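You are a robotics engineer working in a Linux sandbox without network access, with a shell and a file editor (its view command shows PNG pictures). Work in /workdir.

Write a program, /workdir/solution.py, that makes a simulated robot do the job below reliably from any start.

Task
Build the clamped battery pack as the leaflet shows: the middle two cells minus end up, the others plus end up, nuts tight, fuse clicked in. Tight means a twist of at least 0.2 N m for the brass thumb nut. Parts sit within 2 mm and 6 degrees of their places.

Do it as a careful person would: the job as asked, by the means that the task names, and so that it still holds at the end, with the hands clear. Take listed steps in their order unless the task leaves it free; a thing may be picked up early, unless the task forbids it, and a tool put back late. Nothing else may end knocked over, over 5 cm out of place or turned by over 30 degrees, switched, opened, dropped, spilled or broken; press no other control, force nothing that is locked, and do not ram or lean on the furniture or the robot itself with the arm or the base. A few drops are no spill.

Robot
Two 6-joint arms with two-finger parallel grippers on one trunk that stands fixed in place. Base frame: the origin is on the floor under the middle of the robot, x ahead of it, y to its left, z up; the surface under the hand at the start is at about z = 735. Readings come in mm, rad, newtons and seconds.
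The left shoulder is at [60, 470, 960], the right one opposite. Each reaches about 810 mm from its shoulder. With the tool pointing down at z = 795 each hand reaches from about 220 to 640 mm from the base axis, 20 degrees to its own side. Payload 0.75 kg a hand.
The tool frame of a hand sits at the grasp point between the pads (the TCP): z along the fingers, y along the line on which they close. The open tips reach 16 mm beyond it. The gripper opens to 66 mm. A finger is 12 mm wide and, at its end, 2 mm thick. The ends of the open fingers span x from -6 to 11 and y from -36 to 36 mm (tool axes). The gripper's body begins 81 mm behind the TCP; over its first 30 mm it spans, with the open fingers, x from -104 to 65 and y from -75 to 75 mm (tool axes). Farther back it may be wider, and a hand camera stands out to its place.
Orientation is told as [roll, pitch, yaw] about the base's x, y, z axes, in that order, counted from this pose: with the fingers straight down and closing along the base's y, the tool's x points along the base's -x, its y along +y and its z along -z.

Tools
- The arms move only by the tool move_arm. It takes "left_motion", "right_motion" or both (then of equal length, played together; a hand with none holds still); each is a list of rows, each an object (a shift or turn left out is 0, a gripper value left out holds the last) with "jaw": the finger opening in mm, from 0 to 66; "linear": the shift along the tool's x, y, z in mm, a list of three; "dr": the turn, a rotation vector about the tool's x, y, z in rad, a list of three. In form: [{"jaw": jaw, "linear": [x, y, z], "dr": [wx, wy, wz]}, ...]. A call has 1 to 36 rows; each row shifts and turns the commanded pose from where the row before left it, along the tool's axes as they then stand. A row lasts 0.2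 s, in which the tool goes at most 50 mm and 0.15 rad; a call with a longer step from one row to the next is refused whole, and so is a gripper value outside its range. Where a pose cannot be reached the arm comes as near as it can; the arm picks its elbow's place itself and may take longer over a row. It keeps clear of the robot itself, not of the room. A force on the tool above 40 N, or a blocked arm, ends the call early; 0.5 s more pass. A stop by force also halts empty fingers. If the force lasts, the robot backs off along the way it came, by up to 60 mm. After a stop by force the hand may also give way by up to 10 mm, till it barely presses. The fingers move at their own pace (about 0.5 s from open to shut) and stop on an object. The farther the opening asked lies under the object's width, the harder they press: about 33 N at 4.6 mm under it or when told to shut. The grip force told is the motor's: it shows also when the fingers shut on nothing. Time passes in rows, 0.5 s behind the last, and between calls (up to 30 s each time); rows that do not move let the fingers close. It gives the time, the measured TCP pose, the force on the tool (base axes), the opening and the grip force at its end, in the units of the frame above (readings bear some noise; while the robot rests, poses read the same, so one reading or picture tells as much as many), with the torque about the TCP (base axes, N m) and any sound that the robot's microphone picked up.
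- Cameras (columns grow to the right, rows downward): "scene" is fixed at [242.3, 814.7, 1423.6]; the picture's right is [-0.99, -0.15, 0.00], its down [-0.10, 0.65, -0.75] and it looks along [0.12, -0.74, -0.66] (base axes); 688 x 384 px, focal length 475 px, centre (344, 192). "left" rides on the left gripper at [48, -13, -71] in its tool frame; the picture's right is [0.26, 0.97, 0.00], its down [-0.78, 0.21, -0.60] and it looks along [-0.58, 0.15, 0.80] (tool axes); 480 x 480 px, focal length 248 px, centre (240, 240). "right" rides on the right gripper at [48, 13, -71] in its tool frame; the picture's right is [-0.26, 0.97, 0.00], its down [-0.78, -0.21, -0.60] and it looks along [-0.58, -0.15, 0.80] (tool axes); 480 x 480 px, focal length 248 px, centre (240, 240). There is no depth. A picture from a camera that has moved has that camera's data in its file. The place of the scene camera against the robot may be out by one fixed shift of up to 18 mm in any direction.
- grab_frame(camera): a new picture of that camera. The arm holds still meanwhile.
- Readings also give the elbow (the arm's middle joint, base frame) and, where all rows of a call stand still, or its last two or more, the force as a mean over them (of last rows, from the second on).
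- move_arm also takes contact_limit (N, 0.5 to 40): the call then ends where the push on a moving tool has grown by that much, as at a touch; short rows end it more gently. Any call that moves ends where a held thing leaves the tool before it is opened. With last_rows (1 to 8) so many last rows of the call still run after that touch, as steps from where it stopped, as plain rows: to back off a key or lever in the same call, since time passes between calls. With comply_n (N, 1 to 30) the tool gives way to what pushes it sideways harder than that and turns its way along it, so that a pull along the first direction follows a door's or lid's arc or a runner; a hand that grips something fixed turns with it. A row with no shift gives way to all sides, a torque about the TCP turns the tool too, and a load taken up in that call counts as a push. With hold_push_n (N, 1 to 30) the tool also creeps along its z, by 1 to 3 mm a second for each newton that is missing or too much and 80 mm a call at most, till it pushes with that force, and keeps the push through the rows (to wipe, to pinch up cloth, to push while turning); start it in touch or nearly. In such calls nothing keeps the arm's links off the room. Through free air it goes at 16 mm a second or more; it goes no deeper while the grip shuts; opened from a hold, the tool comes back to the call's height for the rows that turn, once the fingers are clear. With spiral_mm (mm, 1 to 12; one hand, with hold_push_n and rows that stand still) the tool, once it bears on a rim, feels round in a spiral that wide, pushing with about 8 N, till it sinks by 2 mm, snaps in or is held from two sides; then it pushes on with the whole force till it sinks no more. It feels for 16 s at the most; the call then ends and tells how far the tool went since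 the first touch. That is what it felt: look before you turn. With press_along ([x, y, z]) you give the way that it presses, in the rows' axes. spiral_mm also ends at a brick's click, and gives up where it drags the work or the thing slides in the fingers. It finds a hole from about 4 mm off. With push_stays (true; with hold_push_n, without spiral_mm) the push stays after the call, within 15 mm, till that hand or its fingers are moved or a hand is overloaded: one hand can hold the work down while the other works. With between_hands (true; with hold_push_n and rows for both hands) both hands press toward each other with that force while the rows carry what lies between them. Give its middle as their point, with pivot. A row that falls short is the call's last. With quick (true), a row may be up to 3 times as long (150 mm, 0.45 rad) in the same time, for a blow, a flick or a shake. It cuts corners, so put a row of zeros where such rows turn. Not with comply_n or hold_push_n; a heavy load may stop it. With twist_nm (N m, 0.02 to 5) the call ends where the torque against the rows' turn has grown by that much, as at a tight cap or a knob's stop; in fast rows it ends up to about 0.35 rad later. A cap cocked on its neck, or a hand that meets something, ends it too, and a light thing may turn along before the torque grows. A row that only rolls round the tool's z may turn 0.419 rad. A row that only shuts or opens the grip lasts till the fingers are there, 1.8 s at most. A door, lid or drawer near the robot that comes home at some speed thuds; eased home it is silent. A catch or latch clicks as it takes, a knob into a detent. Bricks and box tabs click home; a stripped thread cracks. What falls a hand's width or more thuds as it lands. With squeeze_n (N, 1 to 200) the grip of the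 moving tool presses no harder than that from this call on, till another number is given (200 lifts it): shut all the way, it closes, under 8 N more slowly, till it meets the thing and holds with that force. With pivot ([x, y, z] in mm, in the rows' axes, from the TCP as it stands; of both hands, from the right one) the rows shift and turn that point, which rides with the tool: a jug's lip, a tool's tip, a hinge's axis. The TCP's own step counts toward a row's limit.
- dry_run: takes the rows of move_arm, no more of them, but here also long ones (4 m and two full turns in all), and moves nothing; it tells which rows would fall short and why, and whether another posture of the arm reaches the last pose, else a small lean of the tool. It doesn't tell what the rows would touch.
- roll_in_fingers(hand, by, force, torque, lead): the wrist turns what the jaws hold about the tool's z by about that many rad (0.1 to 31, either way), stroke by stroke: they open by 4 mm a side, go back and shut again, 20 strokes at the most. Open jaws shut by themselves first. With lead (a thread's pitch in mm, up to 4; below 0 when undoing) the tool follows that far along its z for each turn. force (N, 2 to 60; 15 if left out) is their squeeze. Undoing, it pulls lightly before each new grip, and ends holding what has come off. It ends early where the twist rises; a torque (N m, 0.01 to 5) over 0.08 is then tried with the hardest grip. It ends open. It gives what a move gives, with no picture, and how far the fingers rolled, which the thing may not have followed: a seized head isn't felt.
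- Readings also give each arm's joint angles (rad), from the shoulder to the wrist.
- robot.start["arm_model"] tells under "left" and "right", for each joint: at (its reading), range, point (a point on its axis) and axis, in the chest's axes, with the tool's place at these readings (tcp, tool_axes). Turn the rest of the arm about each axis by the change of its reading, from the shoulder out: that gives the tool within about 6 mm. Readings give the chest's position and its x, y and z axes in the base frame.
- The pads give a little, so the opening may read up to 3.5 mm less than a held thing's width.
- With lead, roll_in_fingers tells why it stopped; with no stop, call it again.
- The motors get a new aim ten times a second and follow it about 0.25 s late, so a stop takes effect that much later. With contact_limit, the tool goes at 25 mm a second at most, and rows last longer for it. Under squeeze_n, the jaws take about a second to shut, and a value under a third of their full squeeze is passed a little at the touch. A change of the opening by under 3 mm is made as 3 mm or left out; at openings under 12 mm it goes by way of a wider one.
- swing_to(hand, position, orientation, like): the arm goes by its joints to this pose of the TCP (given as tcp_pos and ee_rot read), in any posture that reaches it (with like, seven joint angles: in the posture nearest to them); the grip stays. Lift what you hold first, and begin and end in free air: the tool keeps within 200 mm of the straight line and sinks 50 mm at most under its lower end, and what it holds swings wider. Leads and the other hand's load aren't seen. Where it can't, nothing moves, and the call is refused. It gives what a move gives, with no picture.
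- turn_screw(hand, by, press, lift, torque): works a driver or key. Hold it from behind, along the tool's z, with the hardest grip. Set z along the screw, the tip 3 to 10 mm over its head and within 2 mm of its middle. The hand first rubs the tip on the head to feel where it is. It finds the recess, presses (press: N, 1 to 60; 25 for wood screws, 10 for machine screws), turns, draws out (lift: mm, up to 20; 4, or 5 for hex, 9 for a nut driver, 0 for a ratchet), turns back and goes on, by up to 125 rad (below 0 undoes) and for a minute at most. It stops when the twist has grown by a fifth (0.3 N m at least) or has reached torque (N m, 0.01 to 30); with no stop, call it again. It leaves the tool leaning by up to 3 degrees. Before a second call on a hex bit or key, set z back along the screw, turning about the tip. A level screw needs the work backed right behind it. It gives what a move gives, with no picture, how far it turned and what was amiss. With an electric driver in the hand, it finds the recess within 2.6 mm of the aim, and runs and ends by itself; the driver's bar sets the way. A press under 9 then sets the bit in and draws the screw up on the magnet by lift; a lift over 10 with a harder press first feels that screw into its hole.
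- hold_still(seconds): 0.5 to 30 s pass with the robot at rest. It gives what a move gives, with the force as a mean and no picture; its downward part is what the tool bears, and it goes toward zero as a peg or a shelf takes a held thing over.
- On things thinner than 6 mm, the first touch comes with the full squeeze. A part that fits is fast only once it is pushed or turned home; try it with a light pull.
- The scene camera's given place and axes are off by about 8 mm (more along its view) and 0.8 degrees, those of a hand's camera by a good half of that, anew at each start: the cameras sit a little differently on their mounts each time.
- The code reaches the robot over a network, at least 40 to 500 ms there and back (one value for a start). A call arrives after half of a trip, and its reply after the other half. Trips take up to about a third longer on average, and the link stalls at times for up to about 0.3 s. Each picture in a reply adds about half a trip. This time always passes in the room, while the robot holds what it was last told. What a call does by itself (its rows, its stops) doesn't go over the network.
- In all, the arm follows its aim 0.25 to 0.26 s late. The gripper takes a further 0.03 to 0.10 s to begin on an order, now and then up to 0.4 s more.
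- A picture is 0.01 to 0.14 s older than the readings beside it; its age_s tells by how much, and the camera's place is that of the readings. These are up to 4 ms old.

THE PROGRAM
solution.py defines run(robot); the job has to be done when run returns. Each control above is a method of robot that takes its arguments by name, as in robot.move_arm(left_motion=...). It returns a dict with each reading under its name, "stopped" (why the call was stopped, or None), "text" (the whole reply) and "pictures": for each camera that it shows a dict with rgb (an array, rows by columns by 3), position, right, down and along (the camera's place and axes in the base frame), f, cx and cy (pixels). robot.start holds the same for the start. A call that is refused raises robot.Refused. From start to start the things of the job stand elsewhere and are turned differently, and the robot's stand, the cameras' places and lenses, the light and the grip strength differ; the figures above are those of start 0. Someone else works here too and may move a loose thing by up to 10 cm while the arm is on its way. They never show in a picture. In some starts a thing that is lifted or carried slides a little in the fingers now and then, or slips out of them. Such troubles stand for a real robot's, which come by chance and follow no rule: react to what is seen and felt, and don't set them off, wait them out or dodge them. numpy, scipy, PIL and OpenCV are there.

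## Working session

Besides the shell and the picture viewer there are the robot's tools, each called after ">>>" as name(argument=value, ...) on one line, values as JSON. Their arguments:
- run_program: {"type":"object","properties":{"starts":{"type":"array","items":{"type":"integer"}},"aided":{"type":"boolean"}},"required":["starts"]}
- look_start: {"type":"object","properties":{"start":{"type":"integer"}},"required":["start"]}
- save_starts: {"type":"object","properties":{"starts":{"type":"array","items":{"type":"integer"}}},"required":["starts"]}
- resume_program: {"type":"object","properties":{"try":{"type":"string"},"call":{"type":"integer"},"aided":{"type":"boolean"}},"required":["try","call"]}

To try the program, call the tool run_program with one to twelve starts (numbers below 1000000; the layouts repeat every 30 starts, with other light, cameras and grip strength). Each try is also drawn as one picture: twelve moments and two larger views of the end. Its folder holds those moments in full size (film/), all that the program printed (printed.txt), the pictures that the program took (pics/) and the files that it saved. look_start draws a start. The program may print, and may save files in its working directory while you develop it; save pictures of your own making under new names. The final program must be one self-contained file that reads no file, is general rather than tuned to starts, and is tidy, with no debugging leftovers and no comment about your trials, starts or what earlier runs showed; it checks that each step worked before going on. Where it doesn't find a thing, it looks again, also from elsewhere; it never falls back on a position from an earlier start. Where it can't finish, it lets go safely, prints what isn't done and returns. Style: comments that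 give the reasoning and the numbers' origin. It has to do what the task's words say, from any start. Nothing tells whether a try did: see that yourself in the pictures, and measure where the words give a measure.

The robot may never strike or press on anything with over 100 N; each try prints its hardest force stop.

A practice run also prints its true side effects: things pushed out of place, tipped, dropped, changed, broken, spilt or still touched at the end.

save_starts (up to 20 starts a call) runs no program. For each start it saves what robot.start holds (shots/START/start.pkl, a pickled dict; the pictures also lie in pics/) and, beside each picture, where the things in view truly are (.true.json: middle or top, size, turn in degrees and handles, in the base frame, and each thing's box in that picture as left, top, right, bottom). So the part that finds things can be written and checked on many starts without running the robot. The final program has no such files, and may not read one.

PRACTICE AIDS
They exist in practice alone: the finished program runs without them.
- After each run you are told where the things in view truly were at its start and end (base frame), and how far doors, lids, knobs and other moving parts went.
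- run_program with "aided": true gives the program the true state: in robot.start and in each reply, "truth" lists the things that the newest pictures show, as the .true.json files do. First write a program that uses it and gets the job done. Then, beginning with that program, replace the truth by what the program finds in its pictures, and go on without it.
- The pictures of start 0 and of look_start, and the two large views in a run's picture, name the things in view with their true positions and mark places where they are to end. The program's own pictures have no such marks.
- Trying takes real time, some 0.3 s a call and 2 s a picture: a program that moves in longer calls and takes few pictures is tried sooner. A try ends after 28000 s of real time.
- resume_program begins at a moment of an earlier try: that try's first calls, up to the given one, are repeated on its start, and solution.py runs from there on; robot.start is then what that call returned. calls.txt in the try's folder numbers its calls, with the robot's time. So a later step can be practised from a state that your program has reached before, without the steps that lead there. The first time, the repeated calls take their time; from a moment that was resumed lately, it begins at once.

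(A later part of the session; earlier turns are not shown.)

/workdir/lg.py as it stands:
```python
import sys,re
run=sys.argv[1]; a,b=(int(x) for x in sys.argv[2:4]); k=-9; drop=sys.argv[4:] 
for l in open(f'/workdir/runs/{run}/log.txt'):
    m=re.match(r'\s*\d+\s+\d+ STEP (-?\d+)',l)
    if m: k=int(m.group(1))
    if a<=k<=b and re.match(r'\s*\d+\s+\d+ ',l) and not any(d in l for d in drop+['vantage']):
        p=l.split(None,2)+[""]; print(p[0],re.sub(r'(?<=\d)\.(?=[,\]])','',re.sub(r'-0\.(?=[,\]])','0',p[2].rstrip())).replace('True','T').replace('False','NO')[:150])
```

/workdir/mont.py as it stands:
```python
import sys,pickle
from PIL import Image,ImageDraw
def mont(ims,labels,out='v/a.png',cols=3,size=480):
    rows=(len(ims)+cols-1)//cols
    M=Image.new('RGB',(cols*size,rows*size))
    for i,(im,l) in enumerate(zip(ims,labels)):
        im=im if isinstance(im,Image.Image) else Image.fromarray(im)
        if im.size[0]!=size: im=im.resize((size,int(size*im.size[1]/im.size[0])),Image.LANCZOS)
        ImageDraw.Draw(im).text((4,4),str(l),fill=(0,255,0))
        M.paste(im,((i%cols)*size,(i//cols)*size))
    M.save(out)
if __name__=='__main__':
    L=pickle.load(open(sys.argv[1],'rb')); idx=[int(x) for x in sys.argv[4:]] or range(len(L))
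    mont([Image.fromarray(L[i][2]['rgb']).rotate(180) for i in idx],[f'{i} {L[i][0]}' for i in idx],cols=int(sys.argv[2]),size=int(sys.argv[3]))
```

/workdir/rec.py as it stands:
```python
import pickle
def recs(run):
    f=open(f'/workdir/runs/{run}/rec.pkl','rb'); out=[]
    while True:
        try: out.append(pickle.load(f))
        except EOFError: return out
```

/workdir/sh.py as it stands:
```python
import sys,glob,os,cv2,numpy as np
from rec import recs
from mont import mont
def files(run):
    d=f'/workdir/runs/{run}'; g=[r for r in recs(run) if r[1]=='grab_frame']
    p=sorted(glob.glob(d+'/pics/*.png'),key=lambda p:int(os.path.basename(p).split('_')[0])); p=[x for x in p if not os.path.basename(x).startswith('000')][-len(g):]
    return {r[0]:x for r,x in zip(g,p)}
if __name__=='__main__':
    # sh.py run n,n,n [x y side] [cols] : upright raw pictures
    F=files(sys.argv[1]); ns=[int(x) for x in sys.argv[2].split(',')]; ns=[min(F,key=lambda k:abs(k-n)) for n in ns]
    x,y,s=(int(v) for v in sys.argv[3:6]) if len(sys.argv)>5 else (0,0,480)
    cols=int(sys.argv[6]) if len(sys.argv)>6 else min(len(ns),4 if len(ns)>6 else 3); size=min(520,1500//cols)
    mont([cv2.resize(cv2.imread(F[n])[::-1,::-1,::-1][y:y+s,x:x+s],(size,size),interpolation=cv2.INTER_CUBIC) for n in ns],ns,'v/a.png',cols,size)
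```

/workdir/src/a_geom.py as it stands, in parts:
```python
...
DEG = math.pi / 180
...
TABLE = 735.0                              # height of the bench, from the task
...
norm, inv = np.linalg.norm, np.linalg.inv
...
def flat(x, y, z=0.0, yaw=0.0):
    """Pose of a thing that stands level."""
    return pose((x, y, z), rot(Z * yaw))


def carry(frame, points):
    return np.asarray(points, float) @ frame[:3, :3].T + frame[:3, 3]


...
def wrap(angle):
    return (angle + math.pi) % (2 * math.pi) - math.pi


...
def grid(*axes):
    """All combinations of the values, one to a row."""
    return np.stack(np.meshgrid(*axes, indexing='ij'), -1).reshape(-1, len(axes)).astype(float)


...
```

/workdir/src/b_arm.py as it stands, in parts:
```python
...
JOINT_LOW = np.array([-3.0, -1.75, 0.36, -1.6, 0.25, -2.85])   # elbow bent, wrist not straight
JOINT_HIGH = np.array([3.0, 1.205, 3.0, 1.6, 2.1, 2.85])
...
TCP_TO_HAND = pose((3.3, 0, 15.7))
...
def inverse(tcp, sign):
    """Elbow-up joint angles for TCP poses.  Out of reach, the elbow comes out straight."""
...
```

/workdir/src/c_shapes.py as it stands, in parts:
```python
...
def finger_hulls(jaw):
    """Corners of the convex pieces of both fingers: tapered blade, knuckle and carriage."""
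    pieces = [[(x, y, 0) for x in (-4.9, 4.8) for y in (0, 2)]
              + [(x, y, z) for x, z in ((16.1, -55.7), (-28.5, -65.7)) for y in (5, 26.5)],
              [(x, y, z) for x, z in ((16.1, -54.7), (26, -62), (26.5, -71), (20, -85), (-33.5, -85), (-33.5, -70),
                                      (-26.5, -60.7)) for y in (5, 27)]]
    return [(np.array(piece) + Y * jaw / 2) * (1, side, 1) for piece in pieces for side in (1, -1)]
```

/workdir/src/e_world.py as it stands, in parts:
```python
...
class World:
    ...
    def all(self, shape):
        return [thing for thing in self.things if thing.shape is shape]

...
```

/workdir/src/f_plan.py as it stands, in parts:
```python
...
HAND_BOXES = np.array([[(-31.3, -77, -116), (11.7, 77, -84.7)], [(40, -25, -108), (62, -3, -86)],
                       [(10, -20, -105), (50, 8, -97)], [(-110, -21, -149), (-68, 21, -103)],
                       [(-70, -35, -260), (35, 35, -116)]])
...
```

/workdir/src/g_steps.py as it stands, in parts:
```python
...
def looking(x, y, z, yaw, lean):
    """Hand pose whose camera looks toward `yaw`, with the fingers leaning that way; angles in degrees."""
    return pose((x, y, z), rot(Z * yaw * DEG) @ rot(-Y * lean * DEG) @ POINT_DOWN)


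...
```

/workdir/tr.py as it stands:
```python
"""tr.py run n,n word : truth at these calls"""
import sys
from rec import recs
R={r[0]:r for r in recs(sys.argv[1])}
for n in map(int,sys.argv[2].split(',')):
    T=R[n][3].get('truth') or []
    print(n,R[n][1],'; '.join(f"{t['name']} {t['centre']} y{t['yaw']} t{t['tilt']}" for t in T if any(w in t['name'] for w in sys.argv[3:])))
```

```bash
cd /workdir; cat src/d_vision.py
```

```text
# ---------------------------------------------------------------------------
# Vision.  A part is found by its colour and outline, then its edges are
# fitted to the picture to a fraction of a pixel.
# ---------------------------------------------------------------------------
SIGHT_RANGE = 470.0       # farther off, a pixel covers 2 mm and the small parts blur
MAP_PITCH = 2.0
MAP = np.stack(np.meshgrid(*(np.arange(*span, MAP_PITCH) for span in BENCH), indexing='ij'), -1)


class Fit:
    """A shape's pose in a camera's frame, and what the picture alone says about it."""

    def __init__(self, view, place, slope, misfit, share, shown):
        self.arm, self.joints, self.place = view.arm, view.joints, place
        self.share = share       # of the edges that should show, so many were found
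        self.shown = shown       # of all edges that face the camera, so many are not hidden
        self.merit = share - np.abs(misfit).mean() / 2
        basis, self.root = np.linalg.qr(slope)
        self.offset = basis.T @ misfit

    def misfit(self, place):
        """Six numbers, in standard deviations, for how badly another pose would match the picture."""
        return self.root @ unstep(inv(self.place) @ place) - self.offset

    @property
    def pose(self):
        return self.arm.camera_at(self.joints, self.arm.errors) @ self.place


def good(fit, share=0.8, shown=0.4):
    return fit is not None and fit.share > share and fit.shown > shown


def best_of(fits):
    return max((fit for fit in fits if fit), key=lambda fit: fit.merit, default=None)


class View:
    """One picture of a hand camera."""

    def __init__(self, picture, arm, hiding=(1, -1)):
        self.picture, self.rgb, self.focal = picture, picture['rgb'], picture['f']
        self.centre = np.array([picture['cx'], picture['cy']]) - 0.5
        self.arm, self.joints, self.jaw = arm, arm.joints, arm.jaw
        self.smooth = cv2.GaussianBlur(self.rgb.astype('f4'), (0, 0), 0.6)
        self.covered, self.colours, self.images = np.zeros(self.rgb.shape[:2], 'u1'), {}, {}
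        for corners in finger_hulls(self.jaw) if arm.mount is not None else ():
            if np.sign(corners[:, 1].mean()) in hiding:
                self.cover(carry(inv(arm.mount), corners), 3)

    @property
    def camera(self):
        return self.arm.camera_at(self.joints, self.arm.errors)

    def cover(self, points, margin):
        """Leave out what a convex thing with these corners (camera frame) covers."""
        cv2.fillConvexPoly(self.covered, self.hull(points), 1)
        cv2.polylines(self.covered, [self.hull(points)], True, 1, 2 * margin)

    def hull(self, points):
        return cv2.convexHull(np.clip(self.pixels(points), -3000, 3000).round().astype('i4'))

    def pixels(self, points):
        return points[..., :2] / np.maximum(points[..., 2:], 1) * self.focal + self.centre

    def shows(self, pixels):
        inside = ((pixels > 3) & (pixels < np.array(self.covered.shape[::-1]) - 4)).all(-1)
        column, row = np.moveaxis(np.where(inside[..., None], pixels + 0.5, 0).astype(int), -1, 0)
        return inside & (self.covered[row, column] == 0)

    def faces(self, point):
        seen = carry(inv(self.camera), point)
        return norm(seen) < SIGHT_RANGE and np.abs(seen[:2]).max() < seen[2] * 1.1

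    def outline(self, shape, place, blockers=()):
        """The edge samples that should show: points, pixels, normals in the picture, and weights."""
        eye = inv(place)[:3, 3]
        points, tangents, weights = shape.samples(eye)
        seen = carry(place, points)
        pixels = self.pixels(seen)
        keep = self.shows(pixels) & (seen[:, 2] > 10) & ~shape.hides(points, eye)
        for other, at in blockers:
            keep &= ~other.hides(carry(inv(at), seen), inv(at)[:3, 3], 0.3)
        along = unit(self.pixels(carry(place, points + 0.1 * tangents)) - pixels)
        return points[keep], pixels[keep], along[keep, ::-1] * (1, -1), weights[keep]

    def edge_images(self, shape):
        """The channels in which to look for a shape's edges, and the grain of those.

        The grain is the edge's direction at each pixel, as cosine and sine of twice its angle; it fades where there is none.
        """
        copper = shape in PLATES
        if copper not in self.images:
            # Brightness and two colour differences.  Copper has dark sides and reflections, so there the hue counts most.
            image = cv2.transform(self.smooth, np.array([[.33, .34, .33], [1, -1, 0], [.4, .4, -.8]], 'f4'))
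            if copper:
                image = np.dstack([image[..., :2] / 2, 200 * image[..., 1] / (self.smooth[..., :2].sum(2) + 20)])
            blurred = cv2.GaussianBlur(image, (0, 0), 1.0)
            across, down = cv2.Sobel(blurred, -1, 1, 0) / 8, cv2.Sobel(blurred, -1, 0, 1) / 8
            xx, yy, xy = (across ** 2).sum(2), (down ** 2).sum(2), (across * down).sum(2)
            self.images[copper] = image, np.dstack([xx - yy, 2 * xy]) * ((1 - self.covered) / (xx + yy + 6))[..., None]
        return self.images[copper]

    def seek_edges(self, shape, pixels, normals, reach):
        """Offset and contrast of the most likely edge within `reach` pixels along each normal."""
        offsets = np.arange(-2 * reach - 3, 2 * reach + 4) * 0.5
        profile = 0
        for aside in (-1, 0, 1):
            at = (pixels + normals[:, ::-1] * (aside, -aside))[:, None] + normals[:, None] * offsets[:, None]
            profile = profile + cv2.remap(self.edge_images(shape)[0], at.astype('f4'), None, cv2.INTER_CUBIC,
                                          borderMode=cv2.BORDER_REPLICATE) / 3
        rise, offsets = norm(profile[:, 2:] - profile[:, :-2], axis=2), offsets[2:-2]
        peak = (rise[:, 1:-1] >= rise[:, :-2]) & (rise[:, 1:-1] > rise[:, 2:])
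        score = peak * np.sqrt(rise[:, 1:-1]) * np.exp(-0.7 * (offsets / reach) ** 2)
        rows, best = np.arange(len(pixels)), score.argmax(1)
        before, top, after = (rise[rows, best + k] for k in range(3))
        found = score[rows, best] > 0
        return found * (offsets[best] + 0.25 * (before - after) / np.minimum(before - 2 * top + after, -1e-6)), found * top

    def fit(self, shape, guess, prior, blockers=(), reaches=(4, 3, 2, 2)):
        """Move a shape from a guess (camera frame) till its edges lie on the picture's.  None if too little shows."""
        place = guess
        for reach in reaches:
            points, pixels, normals, weights = self.outline(shape, place, blockers)
            if len(points) < 10:
                return None
            offsets, contrast = self.seek_edges(shape, pixels, normals, reach)
            goals = (pixels * normals).sum(1) + offsets
            for turn in range(4):
                seen = carry(place, points)
                misfit = goals - (self.pixels(seen) * normals).sum(1)
                slope = np.c_[normals, -(normals * seen[:, :2]).sum(1) / seen[:, 2]] * self.focal / seen[:, 2:]
                slope = slope @ place[:3, :3]
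                # Faint edges and outliers count less.  Neighbours err alike, hence all of 0.8 px a sample.
                trust = np.sqrt(weights / (1 + 25 / (contrast ** 2 + 1e-9)) / (1 + (4 * misfit / reach) ** 2)) / 0.8
                slope = np.c_[slope, np.cross(points, slope)] * trust[:, None]
                if turn < 3:
                    place = place @ step(np.linalg.solve(slope.T @ slope + prior, slope.T @ (misfit * trust)
                                                         - prior @ unstep(inv(guess) @ place)))
        found = weights @ ((np.abs(misfit) < 1) & (contrast > 4))
        whole = shape.samples(inv(place)[:3, 3])[2].sum()
        return Fit(self, place, slope, misfit * trust, found / weights.sum(), weights.sum() / whole)

    def match(self, shape, places, blockers=()):
        """For many nearby poses (camera frame): how well the picture's edges run along the shape's."""
        points, _, normals, weights = self.outline(shape, places[len(places) // 2], blockers)
        if len(points) < 10:
            return np.zeros(len(places))
        wanted = np.c_[normals[:, 0] ** 2 - normals[:, 1] ** 2, 2 * normals.prod(1)] * (weights / weights.sum())[:, None]
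        return np.concatenate([(self.sample(self.edge_images(shape)[1], part, points) * wanted).sum((1, 2))
                               for part in np.array_split(places, len(places) // 4000 + 1)])

    def sample(self, image, places, points):
        seen = points @ np.swapaxes(places[:, :3, :3], 1, 2) + places[:, None, :3, 3]
        return cv2.remap(image, self.pixels(seen).astype('f4'), None, cv2.INTER_LINEAR)

    def sight(self, shape, guess, span, sink=1.0, lean=0.005, blockers=()):
        """Fit a thing that rests within `span` mm of a pose (base frame).

        Its height and tilt are taken as known to `sink` mm and `lean` rad.
        """
        camera, middle = inv(self.camera), carry(guess, shape.middle)
        still = shape.ends == 0 and abs(guess[2, 2]) > 0.9
        across = np.linspace(-span, span, 13)
        turns = [0] if still else np.linspace(-1, 1, 7) * min(0.2, span / norm(shape.middle - shape.skin, axis=1).max())
        tries = grid(across, across, sink * np.array([-1.5, 0, 1.5] if sink > 3 else [0]), turns)
        places = camera @ pose(tries[:, :3] + middle, about(2, tries[:, 3])) @ pose(-middle) @ guess
        scores, fits = self.match(shape, places, [(other, camera @ at) for other, at in blockers]), []
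        # From close by the steps span several pixels, and the best of them may put an edge on its neighbour.
        for _ in range(4 if norm(carry(camera, middle)) < 200 else 1):
            best = scores.argmax()
            fits.append(self.refine(shape, self.camera @ places[best], spread((span, span, sink), (lean, lean, 0.1)),
                                    blockers, (6, 4, 3, 2, 2) if sink > 3 else (3, 2, 2)))
            if good(fits[-1], 0.93, 0):
                break
            scores[norm(tries[:, :2] - tries[best, :2], axis=1) < span / 5] = -1
        return best_of(fits)

    def refine(self, shape, guess, prior, blockers, reaches=(3, 2, 2)):
        """Fit a thing from a close guess.  The guess, its prior and the blockers are in the base frame."""
        camera, axes = inv(self.camera), np.kron(np.eye(2), guess[:3, :3])
        return self.fit(shape, camera @ guess, axes.T @ prior @ axes, [(other, camera @ at) for other, at in blockers], reaches)

    def sight_held(self, shape, grip, doubt, blockers=()):
        """Fit the thing in the fingers.

        Between flat pads it can only shift along x and z and turn about y; `doubt` gives by about how much.
        """
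        # A finger hides some of it only where the thing or the camera stands out past that finger.
        across = np.append(carry(grip, shape.skin)[:, 1], self.arm.mount[1, 3])
        view = View(self.picture, self.arm, [side for side in (1, -1) if (side * across).max() > self.jaw / 2 + 2])
        camera, pitches = inv(self.camera), (0.8, 0.8, 0.02)
        tries = grid(*(np.arange(-n, n + 1) * pitch for n, pitch in zip(3 * (np.array(doubt) // pitches), pitches)))
        places = camera @ self.arm.hand_at(self.joints) @ pose(np.insert(tries[:, :2], 1, 0, 1), about(1, tries[:, 2])) @ grip
        blockers = [(other, camera @ at) for other, at in blockers]
        # Where the picture leaves it open, the thing has most likely not moved.
        place = places[(view.match(shape, places, blockers) - 0.015 * norm(tries / doubt, axis=1)).argmax()]
        slope = jacobian(lambda six: unstep(grip @ step(six) @ inv(grip)), np.zeros(6))[1]
        skew = 0.06 if shape is FUSE else 0.008       # the fuse's ends are too narrow for the pads to square it
        return view.fit(shape, place, slope.T @ spread((doubt[0], 0.3, doubt[1] / 2), (skew, doubt[2] / 2, skew)) @ slope,
                        blockers, (3, 2, 2))

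    def tint(self):
        """Log of red over green, of blue over green, and of brightness, each against the bench's wood."""
        red, green, blue = np.moveaxis(np.log(self.smooth + 4) - self.arm.wood, -1, 0)
        return red - green, blue - green, (red + green + blue) / 3

    def colour(self, name):
        """1 where a pixel has this colour, -1 where not.  Limits lie between the parts' measured tints."""
        if not self.colours:
            red, blue, bright = self.tint
            glare = self.smooth[..., 0] > 246        # on copper and brass, red saturates first
            self.colours = {'wood': (np.abs(red) < 0.075) & (np.abs(blue) < 0.11) & (bright > -0.8),
                            'grey': (blue > 0.13) & (blue < 0.42) & (red < -0.03),
                            'white': (blue > 0.06) & (blue < 0.42) & (red < 0.03) & (bright > -0.35),
                            'purple': blue > 0.48,
                            'orange': (red > 0.13) & (blue < 0) | glare & (blue < 0.12),
                            'yellow': (blue < -0.2) & (red < 0.22) | glare & (red < 0)}
        return (2 * self.colours[name].astype('f4') - 1) * (1 - self.covered)

    def overhead(self, image, z):
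        """An image of this picture laid on the MAP, as if all in it lay so high over the bench."""
        (left, front), size = MAP[0, 0], MAP.shape[1::-1]
        plane = inv(self.camera)[:3] @ [[0, MAP_PITCH, left], [MAP_PITCH, 0, front], [0, 0, TABLE + z], [0, 0, 1]]
        lens = np.c_[np.eye(3, 2) * self.focal, [*self.centre, 1]]
        eye, along = self.camera[:3, 3], self.camera[:3, 2]
        x, y, z = MAP[:, :1, 0] - eye[0], MAP[:1, :, 1] - eye[1], TABLE - eye[2]
        near = (x ** 2 + z ** 2 < SIGHT_RANGE ** 2 - y ** 2) & (x * along[0] + z * along[2] > 30 - y * along[1])
        return cv2.warpPerspective(image, lens @ plane, size, flags=cv2.INTER_LINEAR | cv2.WARP_INVERSE_MAP) * near

    def bare(self):
        """Where on the MAP this picture shows bare bench: the colour of wood, and no edges near."""
        shade = cv2.GaussianBlur(self.tint[2], (0, 0), 1.0)
        rough = np.hypot(cv2.Sobel(shade, -1, 1, 0), cv2.Sobel(shade, -1, 0, 1)) / 8 > 0.035
        plain = (self.colour('wood') > 0) & ~rough
        return self.overhead(cv2.erode(plain.astype('f4'), np.ones((5, 5))), 0) > 0.9

    def clear_of(self, things):
        """1 where the picture shows none of these things, else 0."""
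        clear = np.ones(self.covered.shape, 'u1')
        for thing in things:
            for corners in thing.shape.hulls:
                seen = carry(inv(self.camera) @ thing.pose, corners)
                if seen[:, 2].min() > 10:
                    cv2.fillConvexPoly(clear, self.hull(seen), 0)
        return clear

    def candidates(self, stance, known):
        """Poses on the bench where a stance's pattern of colour shows, the best first."""
        clear = self.clear_of(known)
        layers = [(self.overhead(self.colour(name) * clear, z), points, weight)
                  for name, z, points, weight in stance.pattern]
        scores, yaws = np.zeros((2, *MAP.shape[:2]))
        for yaw in [0] if stance.round else np.arange(0, math.pi, (5 if stance.shape in SLABS else 10) * DEG):
            score = 0
            for layer, points, weight in layers:
                cells = np.round(points @ rot(Z * yaw)[:2, :2].T / MAP_PITCH).astype(int)
                half = np.abs(cells).max()
                padded, (rows, columns) = np.pad(layer, half), layer.shape
                score = score + sum(padded[i:i + rows, j:j + columns] for i, j in cells + half) * (weight / len(cells))
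            yaws[score > scores] = yaw
            scores = np.maximum(score, scores)
        found = []
        while len(found) < 8 and scores.max() > 0.4:
            best = np.unravel_index(scores.argmax(), scores.shape)
            found.append(flat(*MAP[best], TABLE, yaws[best]))
            scores[norm(MAP - MAP[best], axis=2) < (40 if stance.shape in SLABS else 14)] = 0
        return found

    def polarity(self, at, blockers):
        """Above 0 where a cell at this pose has its black band at the minus end, below 0 where at the other."""
        place = inv(self.camera) @ at
        eye = inv(place)[:3, 3]
        facing = math.atan2(eye[1], eye[0]) + np.linspace(-0.8, 0.8, 9)
        votes = 0
        for z, way in ((4.5, -1), (60.5, 1)):
            points = np.c_[9 * np.cos(facing), 9 * np.sin(facing), np.full(9, z)]
            seen = carry(place, points)
            keep = self.shows(self.pixels(seen))
            for other, where in blockers:
                keep &= ~other.hides(carry(inv(where) @ at, points), inv(where)[:3] @ self.camera[:, 3], 1)
            wide = min(4, 6 * self.focal * norm(eye[:2]) / norm(seen[4]) ** 2)       # the band, in pixels
            votes += way * wide * keep @ self.sample(self.colour('purple'), place[None], points)[0] / 9
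        return votes

    def likeness(self, stance, at):
        """How well the picture shows a stance's pattern at this pose: 1 is perfect."""
        place = (inv(self.camera) @ at)[None]
        return sum(weight * self.sample(self.colour(name), place, np.insert(points, 2, z, axis=1)).mean()
                   for name, z, points, weight in stance.pattern)


def find_mount(views, sign):
    """The camera's pose in the hand frame, from the fingers at several openings."""
    along, right = unit(np.array([-0.578, 0.152 * sign, 0.802])), np.array([0.256 * sign, 0.967, 0])   # from the task
    right = unit(right - along * (along @ right))
    told = inv(pose((48, -13 * sign, -71), np.c_[right, np.cross(along, right), along])) @ TCP_TO_HAND
    hand = told
    for span in (17, 2):
        places = hand @ pose(grid(*[np.linspace(-span, span, 21)] * 3))
        hand = places[sum(view.match(finger_edges(view.jaw), places) for view in views).argmax()]
    fits = [view.fit(finger_edges(view.jaw), hand, spread(5, 0.05)) for view in views]
    if min(fit.share if fit else 0 for fit in fits) < 0.5:
        raise Trouble('the fingers do not show clearly')
    # The mount's turn is told to about a third of a degree, its place only to several mm.
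    misfit = lambda six: np.concatenate([unstep(inv(told) @ hand @ step(six)) / np.repeat([6, 0.006], 3)]
                                        + [fit.misfit(hand @ step(six)) for fit in fits])
    off, slope = jacobian(misfit, np.zeros(6))
    return inv(hand @ step(-np.linalg.lstsq(slope, off, rcond=None)[0]))


def find_wood(views):
    """The bench's colour in one camera: most of what it sees of the middle of the bench is bare wood."""
    samples = []
    for view in views:
        seen = carry(inv(view.camera), grid(np.arange(280, 620, 10), np.arange(0, 350, 10), [TABLE]))
        column, row = view.pixels(seen)[view.shows(view.pixels(seen)) & (seen[:, 2] > 10)].round().astype(int).T
        samples.append(view.smooth[row, column])
    return np.median(np.log(np.vstack(samples) + 4), 0)


def calibrate(arms, stays):
    """Fit the arms' errors to all sightings.

    A stay is a thing with the fits made while it stood untouched.  It stands
    level at a known height, so only its place and turn on the bench are free.
    """
    fits = [fit for stay in stays for fit in stay.fits]
    owner = np.array([k for k, stay in enumerate(stays) for _ in stay.fits])
    camera = np.array([arms.index(fit.arm) for fit in fits])
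    joints, roots, offsets, undo = (np.array(list(map(get, fits))) for get in (
        lambda f: f.joints, lambda f: f.root, lambda f: f.offset, lambda f: inv(f.place)))

    def misfits(error, move):
        cameras = np.zeros((len(fits), 4, 4))
        for k, arm in enumerate(arms):
            cameras[camera == k] = arm.camera_at(joints[camera == k], arm.errors + error)
        poses = np.array([stay.pose for stay in stays])
        poses = pose(poses[:, :3, 3] + (*move[:2], 0), rot(Z * move[2]) @ poses[:, :3, :3])
        return (roots @ unstep(undo @ inv(cameras) @ poses[owner])[..., None])[..., 0] - offsets

    count = len(ERROR_SPREAD)
    for _ in range(5):
        off, slope = jacobian(lambda v: misfits(v[:count], v[count:]).ravel(), np.zeros(count + 3))
        off, slope = off.reshape(-1, 6), slope.reshape(len(fits), 6, -1)
        badness = (off ** 2).sum(1)
        trust = 1 / np.sqrt(1 + badness / max(12, 2 * np.median(badness)))      # a wrong match must not count
        full = np.zeros((len(fits), 6, 2 * count + 3 * len(stays)))
        for row, part, k, j in zip(full, slope, camera, owner):
            row[:, k * count:(k + 1) * count], row[:, 2 * count + 3 * j:][:, :3] = part[:, :count], part[:, count:]
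        full = (full * trust[:, None, None]).reshape(6 * len(fits), -1)
        hold = np.r_[ERROR_SPREAD, ERROR_SPREAD, np.tile([50, 50, 0.1], len(stays))] ** -2.0
        known = np.r_[arms[0].errors, arms[1].errors, np.zeros(3 * len(stays))]
        change = -np.linalg.solve(full.T @ full + np.diag(hold), full.T @ (off * trust[:, None]).ravel() + hold * known)
        for k, arm in enumerate(arms):
            arm.errors = arm.errors + change[k * count:(k + 1) * count]
        for stay, (x, y, yaw) in zip(stays, change[2 * count:].reshape(-1, 3)):
            stay.pose = pose(stay.pose[:3, 3] + (x, y, 0), rot(Z * yaw) @ stay.pose[:3, :3])
    return badness
```

View /workdir/v/a.png

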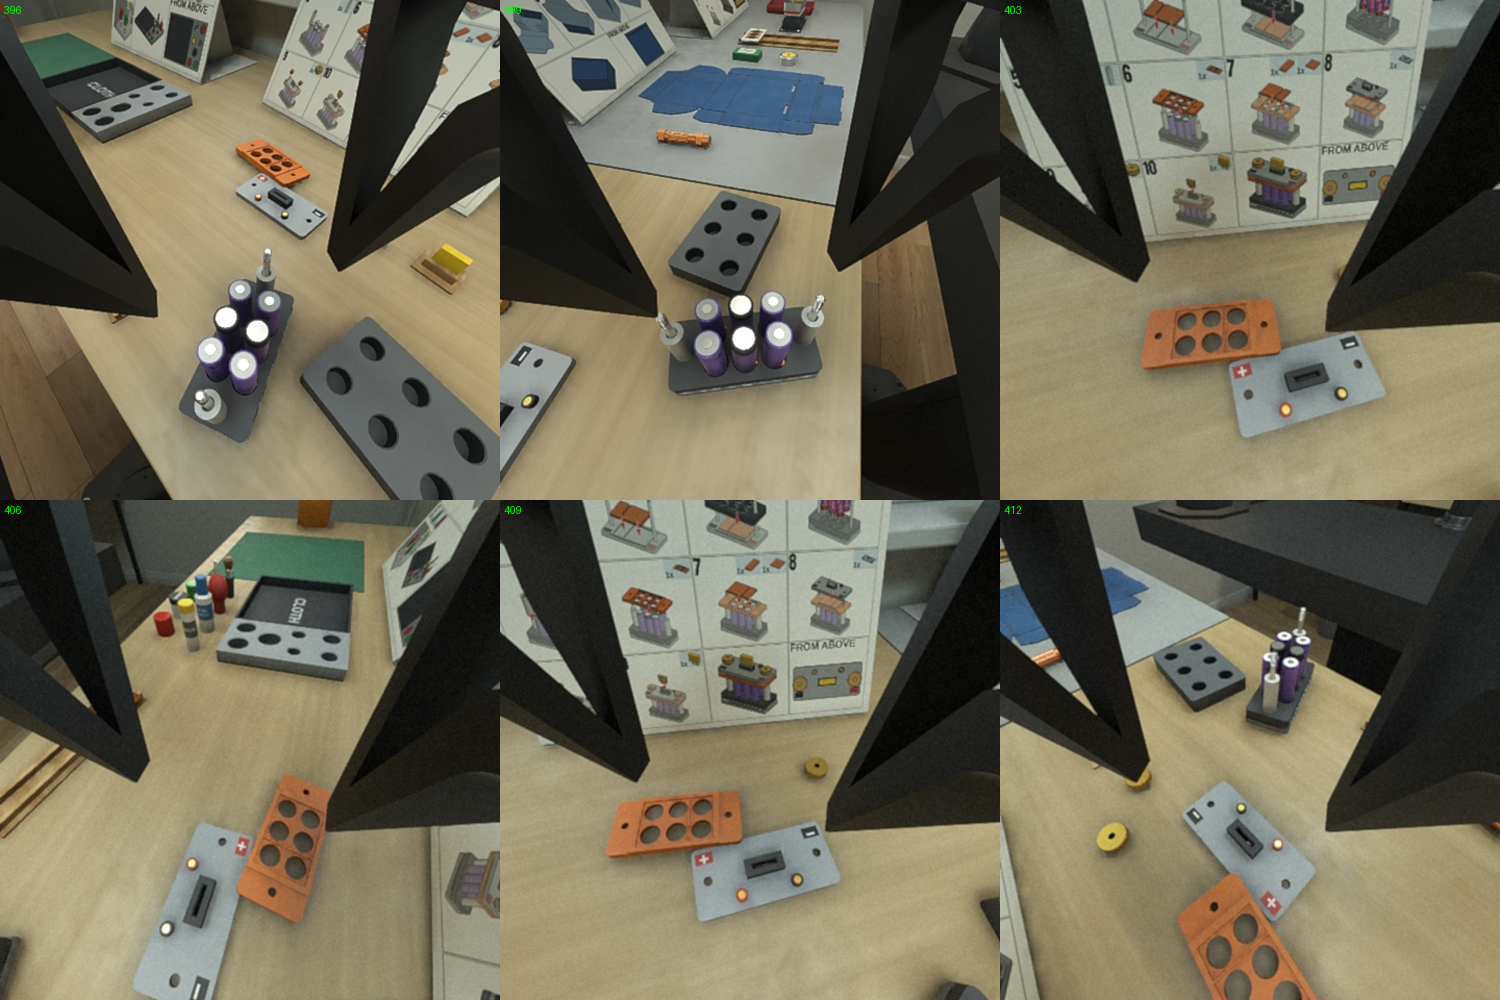

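```bash
cd /workdir; export OMP_NUM_THREADS=1 OPENBLAS_NUM_THREADS=1; python3 tr.py 034_start25 403,406 upper nut terminal; python3 tr.py 034_start20 961,975,982,985,1001 base; python3 lg.py 034_start22 18 18 | cut -c1-150; python3 tr.py 034_start22 1230,1240 fuse; python3 lg.py 034_start21 1 1 | head -24 | cut -c1-140
```

```text
403 grab_frame upper cell frame [576.0, 197.0, 744.0] y-99.0 t7; terminal plate [515.0, 127.0, 745.0] y89.0 t0
406 grab_frame upper cell frame [576.0, 197.0, 744.0] y-99.0 t7; terminal plate [515.0, 127.0, 745.0] y89.0 t0
961 grab_frame pack base [332.0, 71.0, 786.0] y89.0 t0
975 grab_frame pack base [313.0, 72.0, 786.0] y70.0 t0
982 grab_frame pack base [313.0, 72.0, 786.0] y70.0 t0
985 grab_frame pack base [313.0, 72.0, 786.0] y70.0 t0
1001 grab_frame pack base [567.0, 178.0, 29.0] y91.0 t91
1221 STEP 18
1221 pick fuse [665.3,-206.4,739.5] right cost 39.23 w 30.00 lean 26 to [497.3,-93.5,739.5]
1229 land NO 4 [1.6,1.3,4.9] F [-20.2,-11.2,4.3]
1230 grip 0.00 19.80
1231 grip 43.49 43.70
1232 picked NO fuse:0.80/0.95 [4.3,0.7,0.2]
1232 pick fuse [670,-205.7,739.7] right cost 39.29 w 30.00 lean 26 to [493,-116,739.5]
1239 land NO 4 [0.7,0.8,8] F [-21.6,-11.8,4.7]
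1240 grip 0.00 0.00
1241 grip 40.00 40.00
1242 picked NO fuse:0.34/0.82 [1.4,6,-2.3]
1242 FAIL 18 Trouble('no hand can take the fuse')
1230 move_arm 
1240 move_arm 
129 STEP 1 wide plate into the base
129 pick wide plate [294,162.7,749] left cost 2.99 w 46.00 lean 0 to [336.4,8.1,752.1]
135 land T 2 [-0.5,0.8,-1.1] F [-3.9,3.8,3.2]
136 grip 0.00 45.00
137 held T wide:0.97/1.00 [-0.6,0.2,-0.9,-0.2,-0.5,0.1]
138 picked T wide:0.97/1.00 [0.4,-0.8,0.1]
139 held T wide:0.98/1.00 [0.1,0,0,-0.1,-0.1,0]
142 held T wide:0.96/1.00 [-0.3,-0.1,0.1,0,0.2,-0.3]
142 pack T wide:0.96/1.00 base:0.95/0.48 [-0.2,0.4,-0.4,0,0.1,0]
142 miss [0.5,-0.6,115.1] [-0.2,0,0.2]
145 held T wide:0.96/0.77 [0.3,0,0,-0.1,-0.1,0.1]
145 pack T wide:0.96/0.77 base:0.95/0.58 [-0.4,0.3,0,0.1,0.1,-0.1]
145 miss [0.7,-0.3,31.7] [-0.4,0,0.1]
147 land T 2 [-0.1,0.3,-1.3] F [-1.7,4.7,2.9]
149 held T wide:0.71/0.65 [-1.1,0,-5.1,-0.1,-19.4,0]
149 pack T wide:0.71/0.65 base:0.92/0.61 [0.3,0.2,0.1,0,0,0]
149 miss [2.3,-1,17.5] [0.1,19.8,0.1]
155 land NO 6 [1.5,-2.6,5.1] F [-7.1,12.8,12.2]
157 held T wide:0.85/0.54 [0,0.2,-0.8,0.5,-1.4,-0.4]
157 pack T wide:0.85/0.54 base:0.95/0.61 [0,0.4,0.1,0.1,0.1,0.5]
157 miss [2.9,-5,18.2] [-0.7,20.4,-0.1]
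163 land NO 6 [0.5,-1.5,6.2] F [-7,11.2,10.9]
165 held NO wide:0.59/0.92 [0,0,0,0,0,0]
165 pack T base:0.92/0.61 base:0.92/0.60 [0,1.6,0.1,0,-0.1,1]
```

```bash
cd /workdir; export OMP_NUM_THREADS=1 OPENBLAS_NUM_THREADS=1; python3 sh.py 034_start21 145,149,157 120 130 240 3; cp v/a.png v/b.png; python3 sh.py 034_start22 1225,1235 ; python3 - <<'E'
import cv2,numpy as np
a=cv2.imread('v/a.png');b=cv2.imread('v/b.png')
w=max(a.shape[1],b.shape[1]);p=lambda i:np.pad(i,((0,0),(0,w-i.shape[1]),(0,0)))
cv2.imwrite('v/a.png',cv2.resize(np.vstack([p(b),p(a)]),None,fx=.75,fy=.75,interpolation=cv2.INTER_AREA))
E
python3 tr.py 034_start21 145,149,157 wide base; python3 tr.py 034_start22 1225,1235 fuse leaflet
```

```text
145 grab_frame pack base [324.0, 5.0, 786.0] y0.0 t0; wide copper plate [289.0, 227.0, 749.0] y-84.0 t0; wide copper plate [337.0, 5.0, 778.0] y180.0 t1
149 grab_frame pack base [324.0, 5.0, 786.0] y0.0 t0; wide copper plate [289.0, 227.0, 749.0] y-84.0 t0; wide copper plate [336.0, 4.0, 757.0] y180.0 t0
157 grab_frame pack base [324.0, 6.0, 786.0] y0.0 t0; wide copper plate [289.0, 227.0, 749.0] y-84.0 t0; wide copper plate [337.0, 1.0, 757.0] y180.0 t1
1225 grab_frame 
1235 grab_frame 
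```

View /workdir/v/a.png

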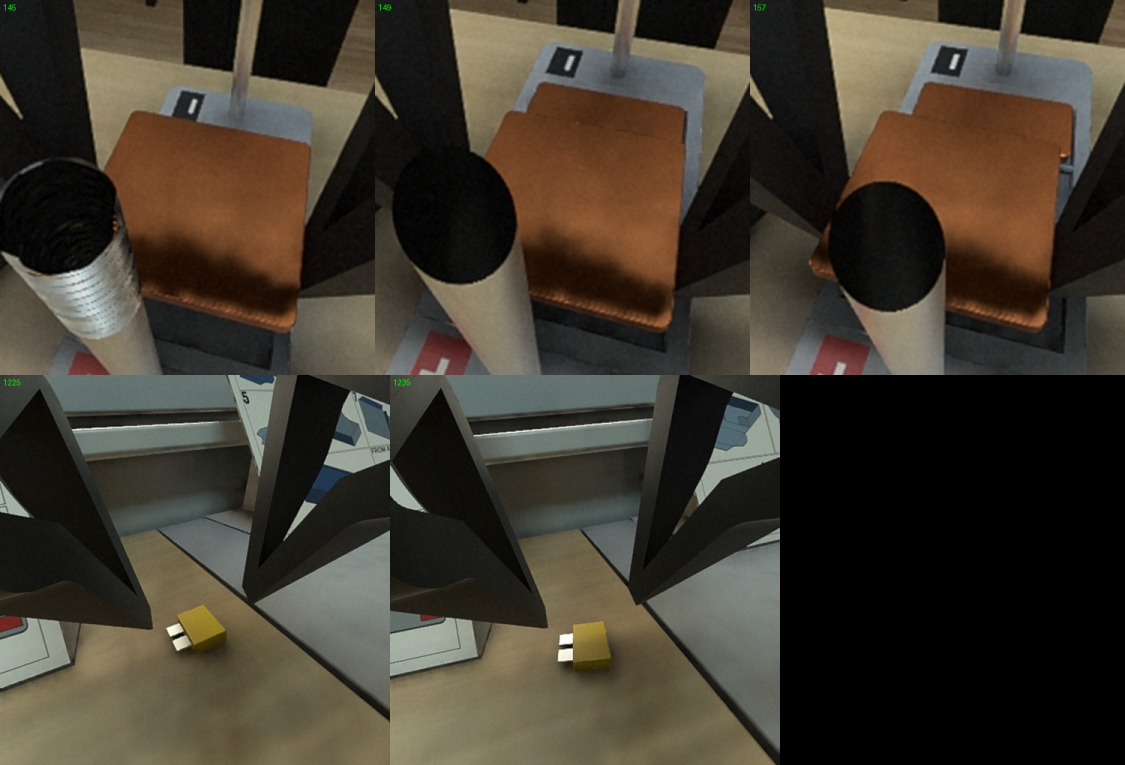

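```bash
cd /workdir; export OMP_NUM_THREADS=1 OPENBLAS_NUM_THREADS=1
python3 - <<'E'
from rec import recs
import numpy as np
R={r[0]:r for r in recs('034_start22')}
for n in list(range(1223,1231))+list(range(1235,1241)):
    o=R[n][3]; print(n,R[n][1],o['right_tcp_pos'],o['right_ee_rot'],o['right_joint angles'],o['right_ft_force'],o['right_wrist_torque'])
print([ (t['name'],t.get('centre'),t.get('size')) for n in R for t in (R[n][3].get('truth') or []) if 'leaf' in t['name']][:2])
E
ls runs/034_start22/film; grep -n "^122[5-9] " runs/034_start22/calls.txt | cut -c1-100
```

```text
1223 move_arm [635.6, -185.0, 896.0] [-0.007, -0.442, -0.091] [0.539, 0.908, 0.0, 0.735, -0.286, 1.155, 0.702] [-10.7, -6.1, 0.3] [-0.02, 0.05, 0.0]
1224 move_arm [644.1, -194.5, 794.2] [0.035, -0.454, -0.211] [0.524, 1.028, 0.0, 0.846, -0.342, 0.925, 0.887] [-6.9, -3.7, 2.1] [0.11, -0.04, 0.02]
00_0s.png
01_56s.png
02_109s.png
03_228s.png
04_361s.png
05_562s.png
06_904s.png
07_1121s.png
08_1390s.png
09_1716s.png
10_2111s.png
11_2483s.png
1225:1225 2449.6 s grab_frame
1226:1226 2452.1 s move_arm
1227:1227 2454.1 s move_arm
1228:1228 2455.9 s move_arm
1229:1229 2457.7 s move_armTraceback (most recent call last):
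  File "<stdin>", line 5, in <module>
KeyError: 'right_tcp_pos'
```

```bash
cd /workdir; export OMP_NUM_THREADS=1 OPENBLAS_NUM_THREADS=1; python3 - <<'E'
from rec import recs
import numpy as np
R={r[0]:r for r in recs('034_start22')}
for n in list(range(1226,1231))+list(range(1236,1241)):
    o=R[n][3]
    if 'right_tcp_pos' in o: print(n,o['right_tcp_pos'],o['right_ee_rot'],o['right_joint angles'],o['right_ft_force'],o['right_wrist_torque'],np.sum([r.get('linear',[0,0,0]) for r in R[n][2]['right_motion']],0).round(1))
print(R[0][3]['arm_model']['right']['joints'][1] if 'joints' in R[0][3]['arm_model']['right'] else str(R[0][3]['arm_model']['right'])[:900])
E
python3 - <<'E'
import cv2
a=cv2.imread('/workdir/runs/034_start22/film/11_2483s.png'); print(a.shape); cv2.imwrite('/workdir/v/a.png',cv2.resize(a[:260,:520],None,fx=1.6,fy=1.6,interpolation=cv2.INTER_CUBIC))
E
```

```text
1226 [667.8, -199.0, 756.2] [0.029, -0.457, -0.194] [0.497, 1.206, 0.0, 0.621, -0.321, 0.96, 0.822] [-16.1, -8.2, 3.1] [-0.03, -0.04, -0.03] [-9.   0.1 42.5]
1227 [671.4, -196.2, 764.6] [0.04, -0.468, -0.198] [0.497, 1.206, 0.0, 0.593, -0.318, 0.972, 0.817] [-21.6, -11.5, 4.6] [0.07, -0.14, 0.02] [-0.3  0.1 -0.6]
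1228 [670.5, -197.6, 761.2] [0.042, -0.462, -0.195] [0.496, 1.208, 0.0, 0.602, -0.312, 0.963, 0.812] [-18.6, -10.8, 3.7] [0.09, -0.22, 0.07] [ 1.5 -1.3 -0.2]
1229 [670.6, -196.8, 762.0] [0.04, -0.466, -0.199] [0.497, 1.208, 0.0, 0.602, -0.318, 0.963, 0.819] [-20.2, -11.2, 4.3] [0.13, -0.18, 0.08] [ 1.1 -0.8 -0.2]
1230 [671.3, -197.0, 762.7] [0.044, -0.464, -0.199] [0.496, 1.208, 0.0, 0.597, -0.312, 0.967, 0.813] [-11.6, -5.8, 4.0] [0.06, 0.06, 0.01] [0 0 0]
1236 [669.4, -189.3, 768.2] [0.047, -0.475, -0.214] [0.511, 1.206, 0.0, 0.586, -0.328, 0.979, 0.846] [-22.0, -12.6, 4.9] [0.09, -0.12, 0.01] [-1.3  7.4 42.7]
1237 [666.1, -191.6, 758.1] [0.04, -0.466, -0.213] [0.51, 1.208, 0.0, 0.613, -0.332, 0.963, 0.855] [-18.4, -11.5, 4.4] [0.07, -0.16, 0.08] [ 2.  -2.3 -0. ]
1238 [668.6, -191.0, 763.0] [0.05, -0.473, -0.22] [0.51, 1.208, 0.0, 0.599, -0.328, 0.965, 0.853] [-21.4, -11.8, 6.2] [0.04, -0.14, 0.03] [ 0.5 -0.3  0.6]
1239 [668.0, -190.9, 762.6] [0.047, -0.471, -0.218] [0.51, 1.208, 0.0, 0.6, -0.33, 0.967, 0.853] [-21.6, -11.8, 4.7] [0.07, -0.15, 0.03] [ 1.1 -1.  -0.3]
1240 [669.1, -191.2, 764.2] [0.049, -0.473, -0.22] [0.508, 1.208, 0.0, 0.595, -0.328, 0.969, 0.852] [-13.9, -6.5, 5.6] [-0.01, -0.09, 0.0] [0 0 0]
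{'at': [0.69115, 0.05725, 0.0, 1.48859, 0.00105, 1.6078, 0.68871], 'range': [[-3.05433, 3.05433], [-1.81514, 1.22173], [0.0, 0.0], [0.03491, 3.10669], [-3.05433, 3.05433], [-1.8326, 2.19911], [-3.05433, 3.05433]], 'point': [[60.0, -470.0, -48.0], [60.0, -470.0, 0.0], [60.0, -470.0, 0.0], [119.0, -421.2, 296.1], [273.1, -293.7, 301.1], [350.1, -230.0, 303.6], [349.1, -230.7, 198.8]], 'axis': [[0.0, 0.0, 1.0], [-0.6375, 0.7705, 0.0], [0.0, 0.0, 0.0], [-0.6375, 0.7705, 0.0], [0.7703, 0.6373, 0.0249], [-0.6375, 0.7705, 0.0011], [-0.01, -0.0069, -0.9999]], 'slides': [False, False, False, False, False, False, False], 'tcp': [348.2, -231.4, 103.9], 'tool_axes': [[-1.0, -0.0017, 0.0092], [-0.0018, 1.0, -0.0069], [-0.0092, -0.0069, -0.9999]]}
(400, 640, 3)
```

View /workdir/v/a.png

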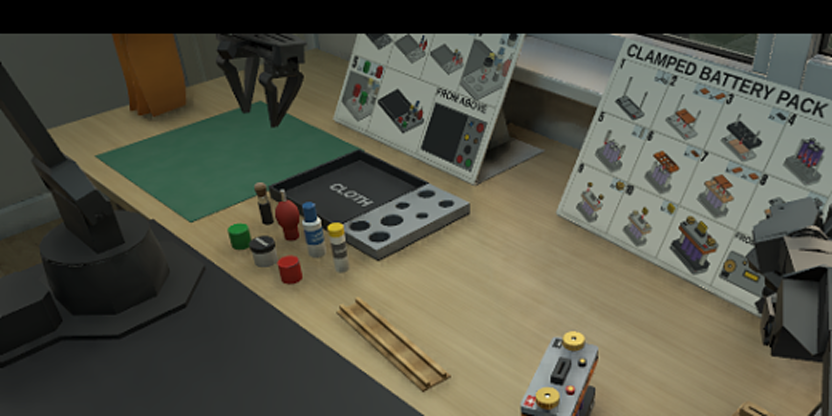

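```bash
cd /workdir; export OMP_NUM_THREADS=1 OPENBLAS_NUM_THREADS=1
cat > m45.py <<'E'
from lib import *
def flip(q):
    q=q.copy(); q[...,3]=wrap(q[...,3]+math.pi); q[...,4]*=-1; q[...,5]=wrap(q[...,5]+math.pi); return q
PTS=np.vstack([grid(*[np.linspace(a,b,4) for a,b in zip(*box)]) for box in HAND_BOXES]+finger_hulls(0))
def gap(P,axis,z0,house):
    r=norm(P[...,:2]-axis[:2],axis=-1); h=P[...,2]-z0
    prof=[(0,85,58),(85,116,84),(103,149,112 if house else 78),(116,400,78)]
    return np.min([np.hypot(np.maximum(r-R,0),np.maximum(np.maximum(a-h,h-b),0)) for a,b,R in prof],0).min(-1)
def hold(sign,B,A,house):
    g=grid(range(0,360,10),[45,52,59,66],[-60,-30,0,30,60])
    H=np.array([looking(*B,y,l)@flat(0,0,0,r*DEG) for y,l,r in g]); q=inverse(H@inv(TCP_TO_HAND),sign)
    q=np.where((np.abs(q[:,3])>math.pi/2)[:,None],flip(q),q); a=q.copy(); a[:,4]=np.abs(a[:,4])
    ok=((a>JOINT_LOW)&(a<JOINT_HIGH)).all(1)
    P=(PTS*(1,sign,1))@np.swapaxes(H[:,:3,:3],1,2)+H[:,None,:3,3]
    ok&=(P[...,2]>np.where(P[...,0]<190,885,760)).all(1)
    c=np.where(ok,gap(P,A,A[2]-7,house),-1); k=c.argmax(); return c[k],g[k],q[k]
def vert(sign,A):
    q=inverse(looking(*A-Z*7,-60*sign,0)@inv(TCP_TO_HAND),sign); return q[2]>0.5
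for house in(1,0):
  print('house',house)
  for x in(300,350,400,450):
    for y in(0,50,100):
        s=''
        for yaw in range(0,180,15):
            N=[carry(flat(x,y,TABLE,yaw*DEG),(e,0,105)) for e in(-50,50)]
            c=min(max(hold(-sg,N[1-k],N[k],house)[0] if vert(sg,N[k]) else -9 for sg in(1,-1)) for k in(0,1))
            s+='%4d'%c
        print(x,'%3d'%y,s)
print(hold(1,np.array([340,50,840.]),np.array([340,-50,840.]),1))
E
time python3 m45.py
```

```text
house 1
300   0    0   0   2  23  33  39  40  39  33  23   2   0
300  50    0   0   2  23  33  39  40  39  33  23   2   0
300 100    0   0   2  23  33  39  40  39   0   0   0   0
350   0    0  14  30  36  40  39  40  39  40  36  30  14
350  50    0  14  30  36  40  39  40  39  40  36   0   0
350 100    0   0   0   0   0   0   0   0   0   0   0   0
400   0   -9  -9  33  39  40  39  40  39  40  39  33  -9
400  50    0  24  33  39  40  39  40  39  -9  -9  27  23
400 100    0   0   0   0   0   0   0   0   0  10  16  10
450   0   -9  -9  -9  -9  -9  39  40  39  -9  -9  -9  -9
450  50   -9  -9   0   0  -9  -9  -9  -9  -9  -9  -9  -9
450 100    0   0   0   0   0   0   0   0   0   3  16   0
house 0
300   0    0  10  30  39  40  41  40  41  40  39  30  10
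300  50    0  10  30  39  40  41  40  41  40  39  30  10
300 100    0  10  30  39  40  41  40  41   0   0   0   0
350   0   28  39  40  41  40  41  40  41  40  41  40  39
350  50   28  39  40  41  40  41  40  41  40  41   7  15
350 100   22  10   0   0   0   0   0   2  11   7   8  15
400   0   -9  -9  40  41  40  41  40  41  40  41  40  -9
400  50   22  40  40  41  40  41  40  41  -9  -9  40  39
400 100   14   2   0   0   0   0   0   2  14  39  39  39
450   0   -9  -9  -9  -9  -9  41  40  41  -9  -9  -9  -9
450  50   -9  -9   0   0  -9  -9  -9  -9  -9  -9  -9  -9
450 100    7   0   0   0   0   0   0   2  14  28  39  17
(np.float64(40.03025865156907), array([260.,  66.,  30.]), array([ 0.62839782,  0.58455131,  1.95242375, -1.45161432, -0.97361427,  0.14238019]))
real	1m6.610s
user	1m0.834s
sys	0m5.621s
```

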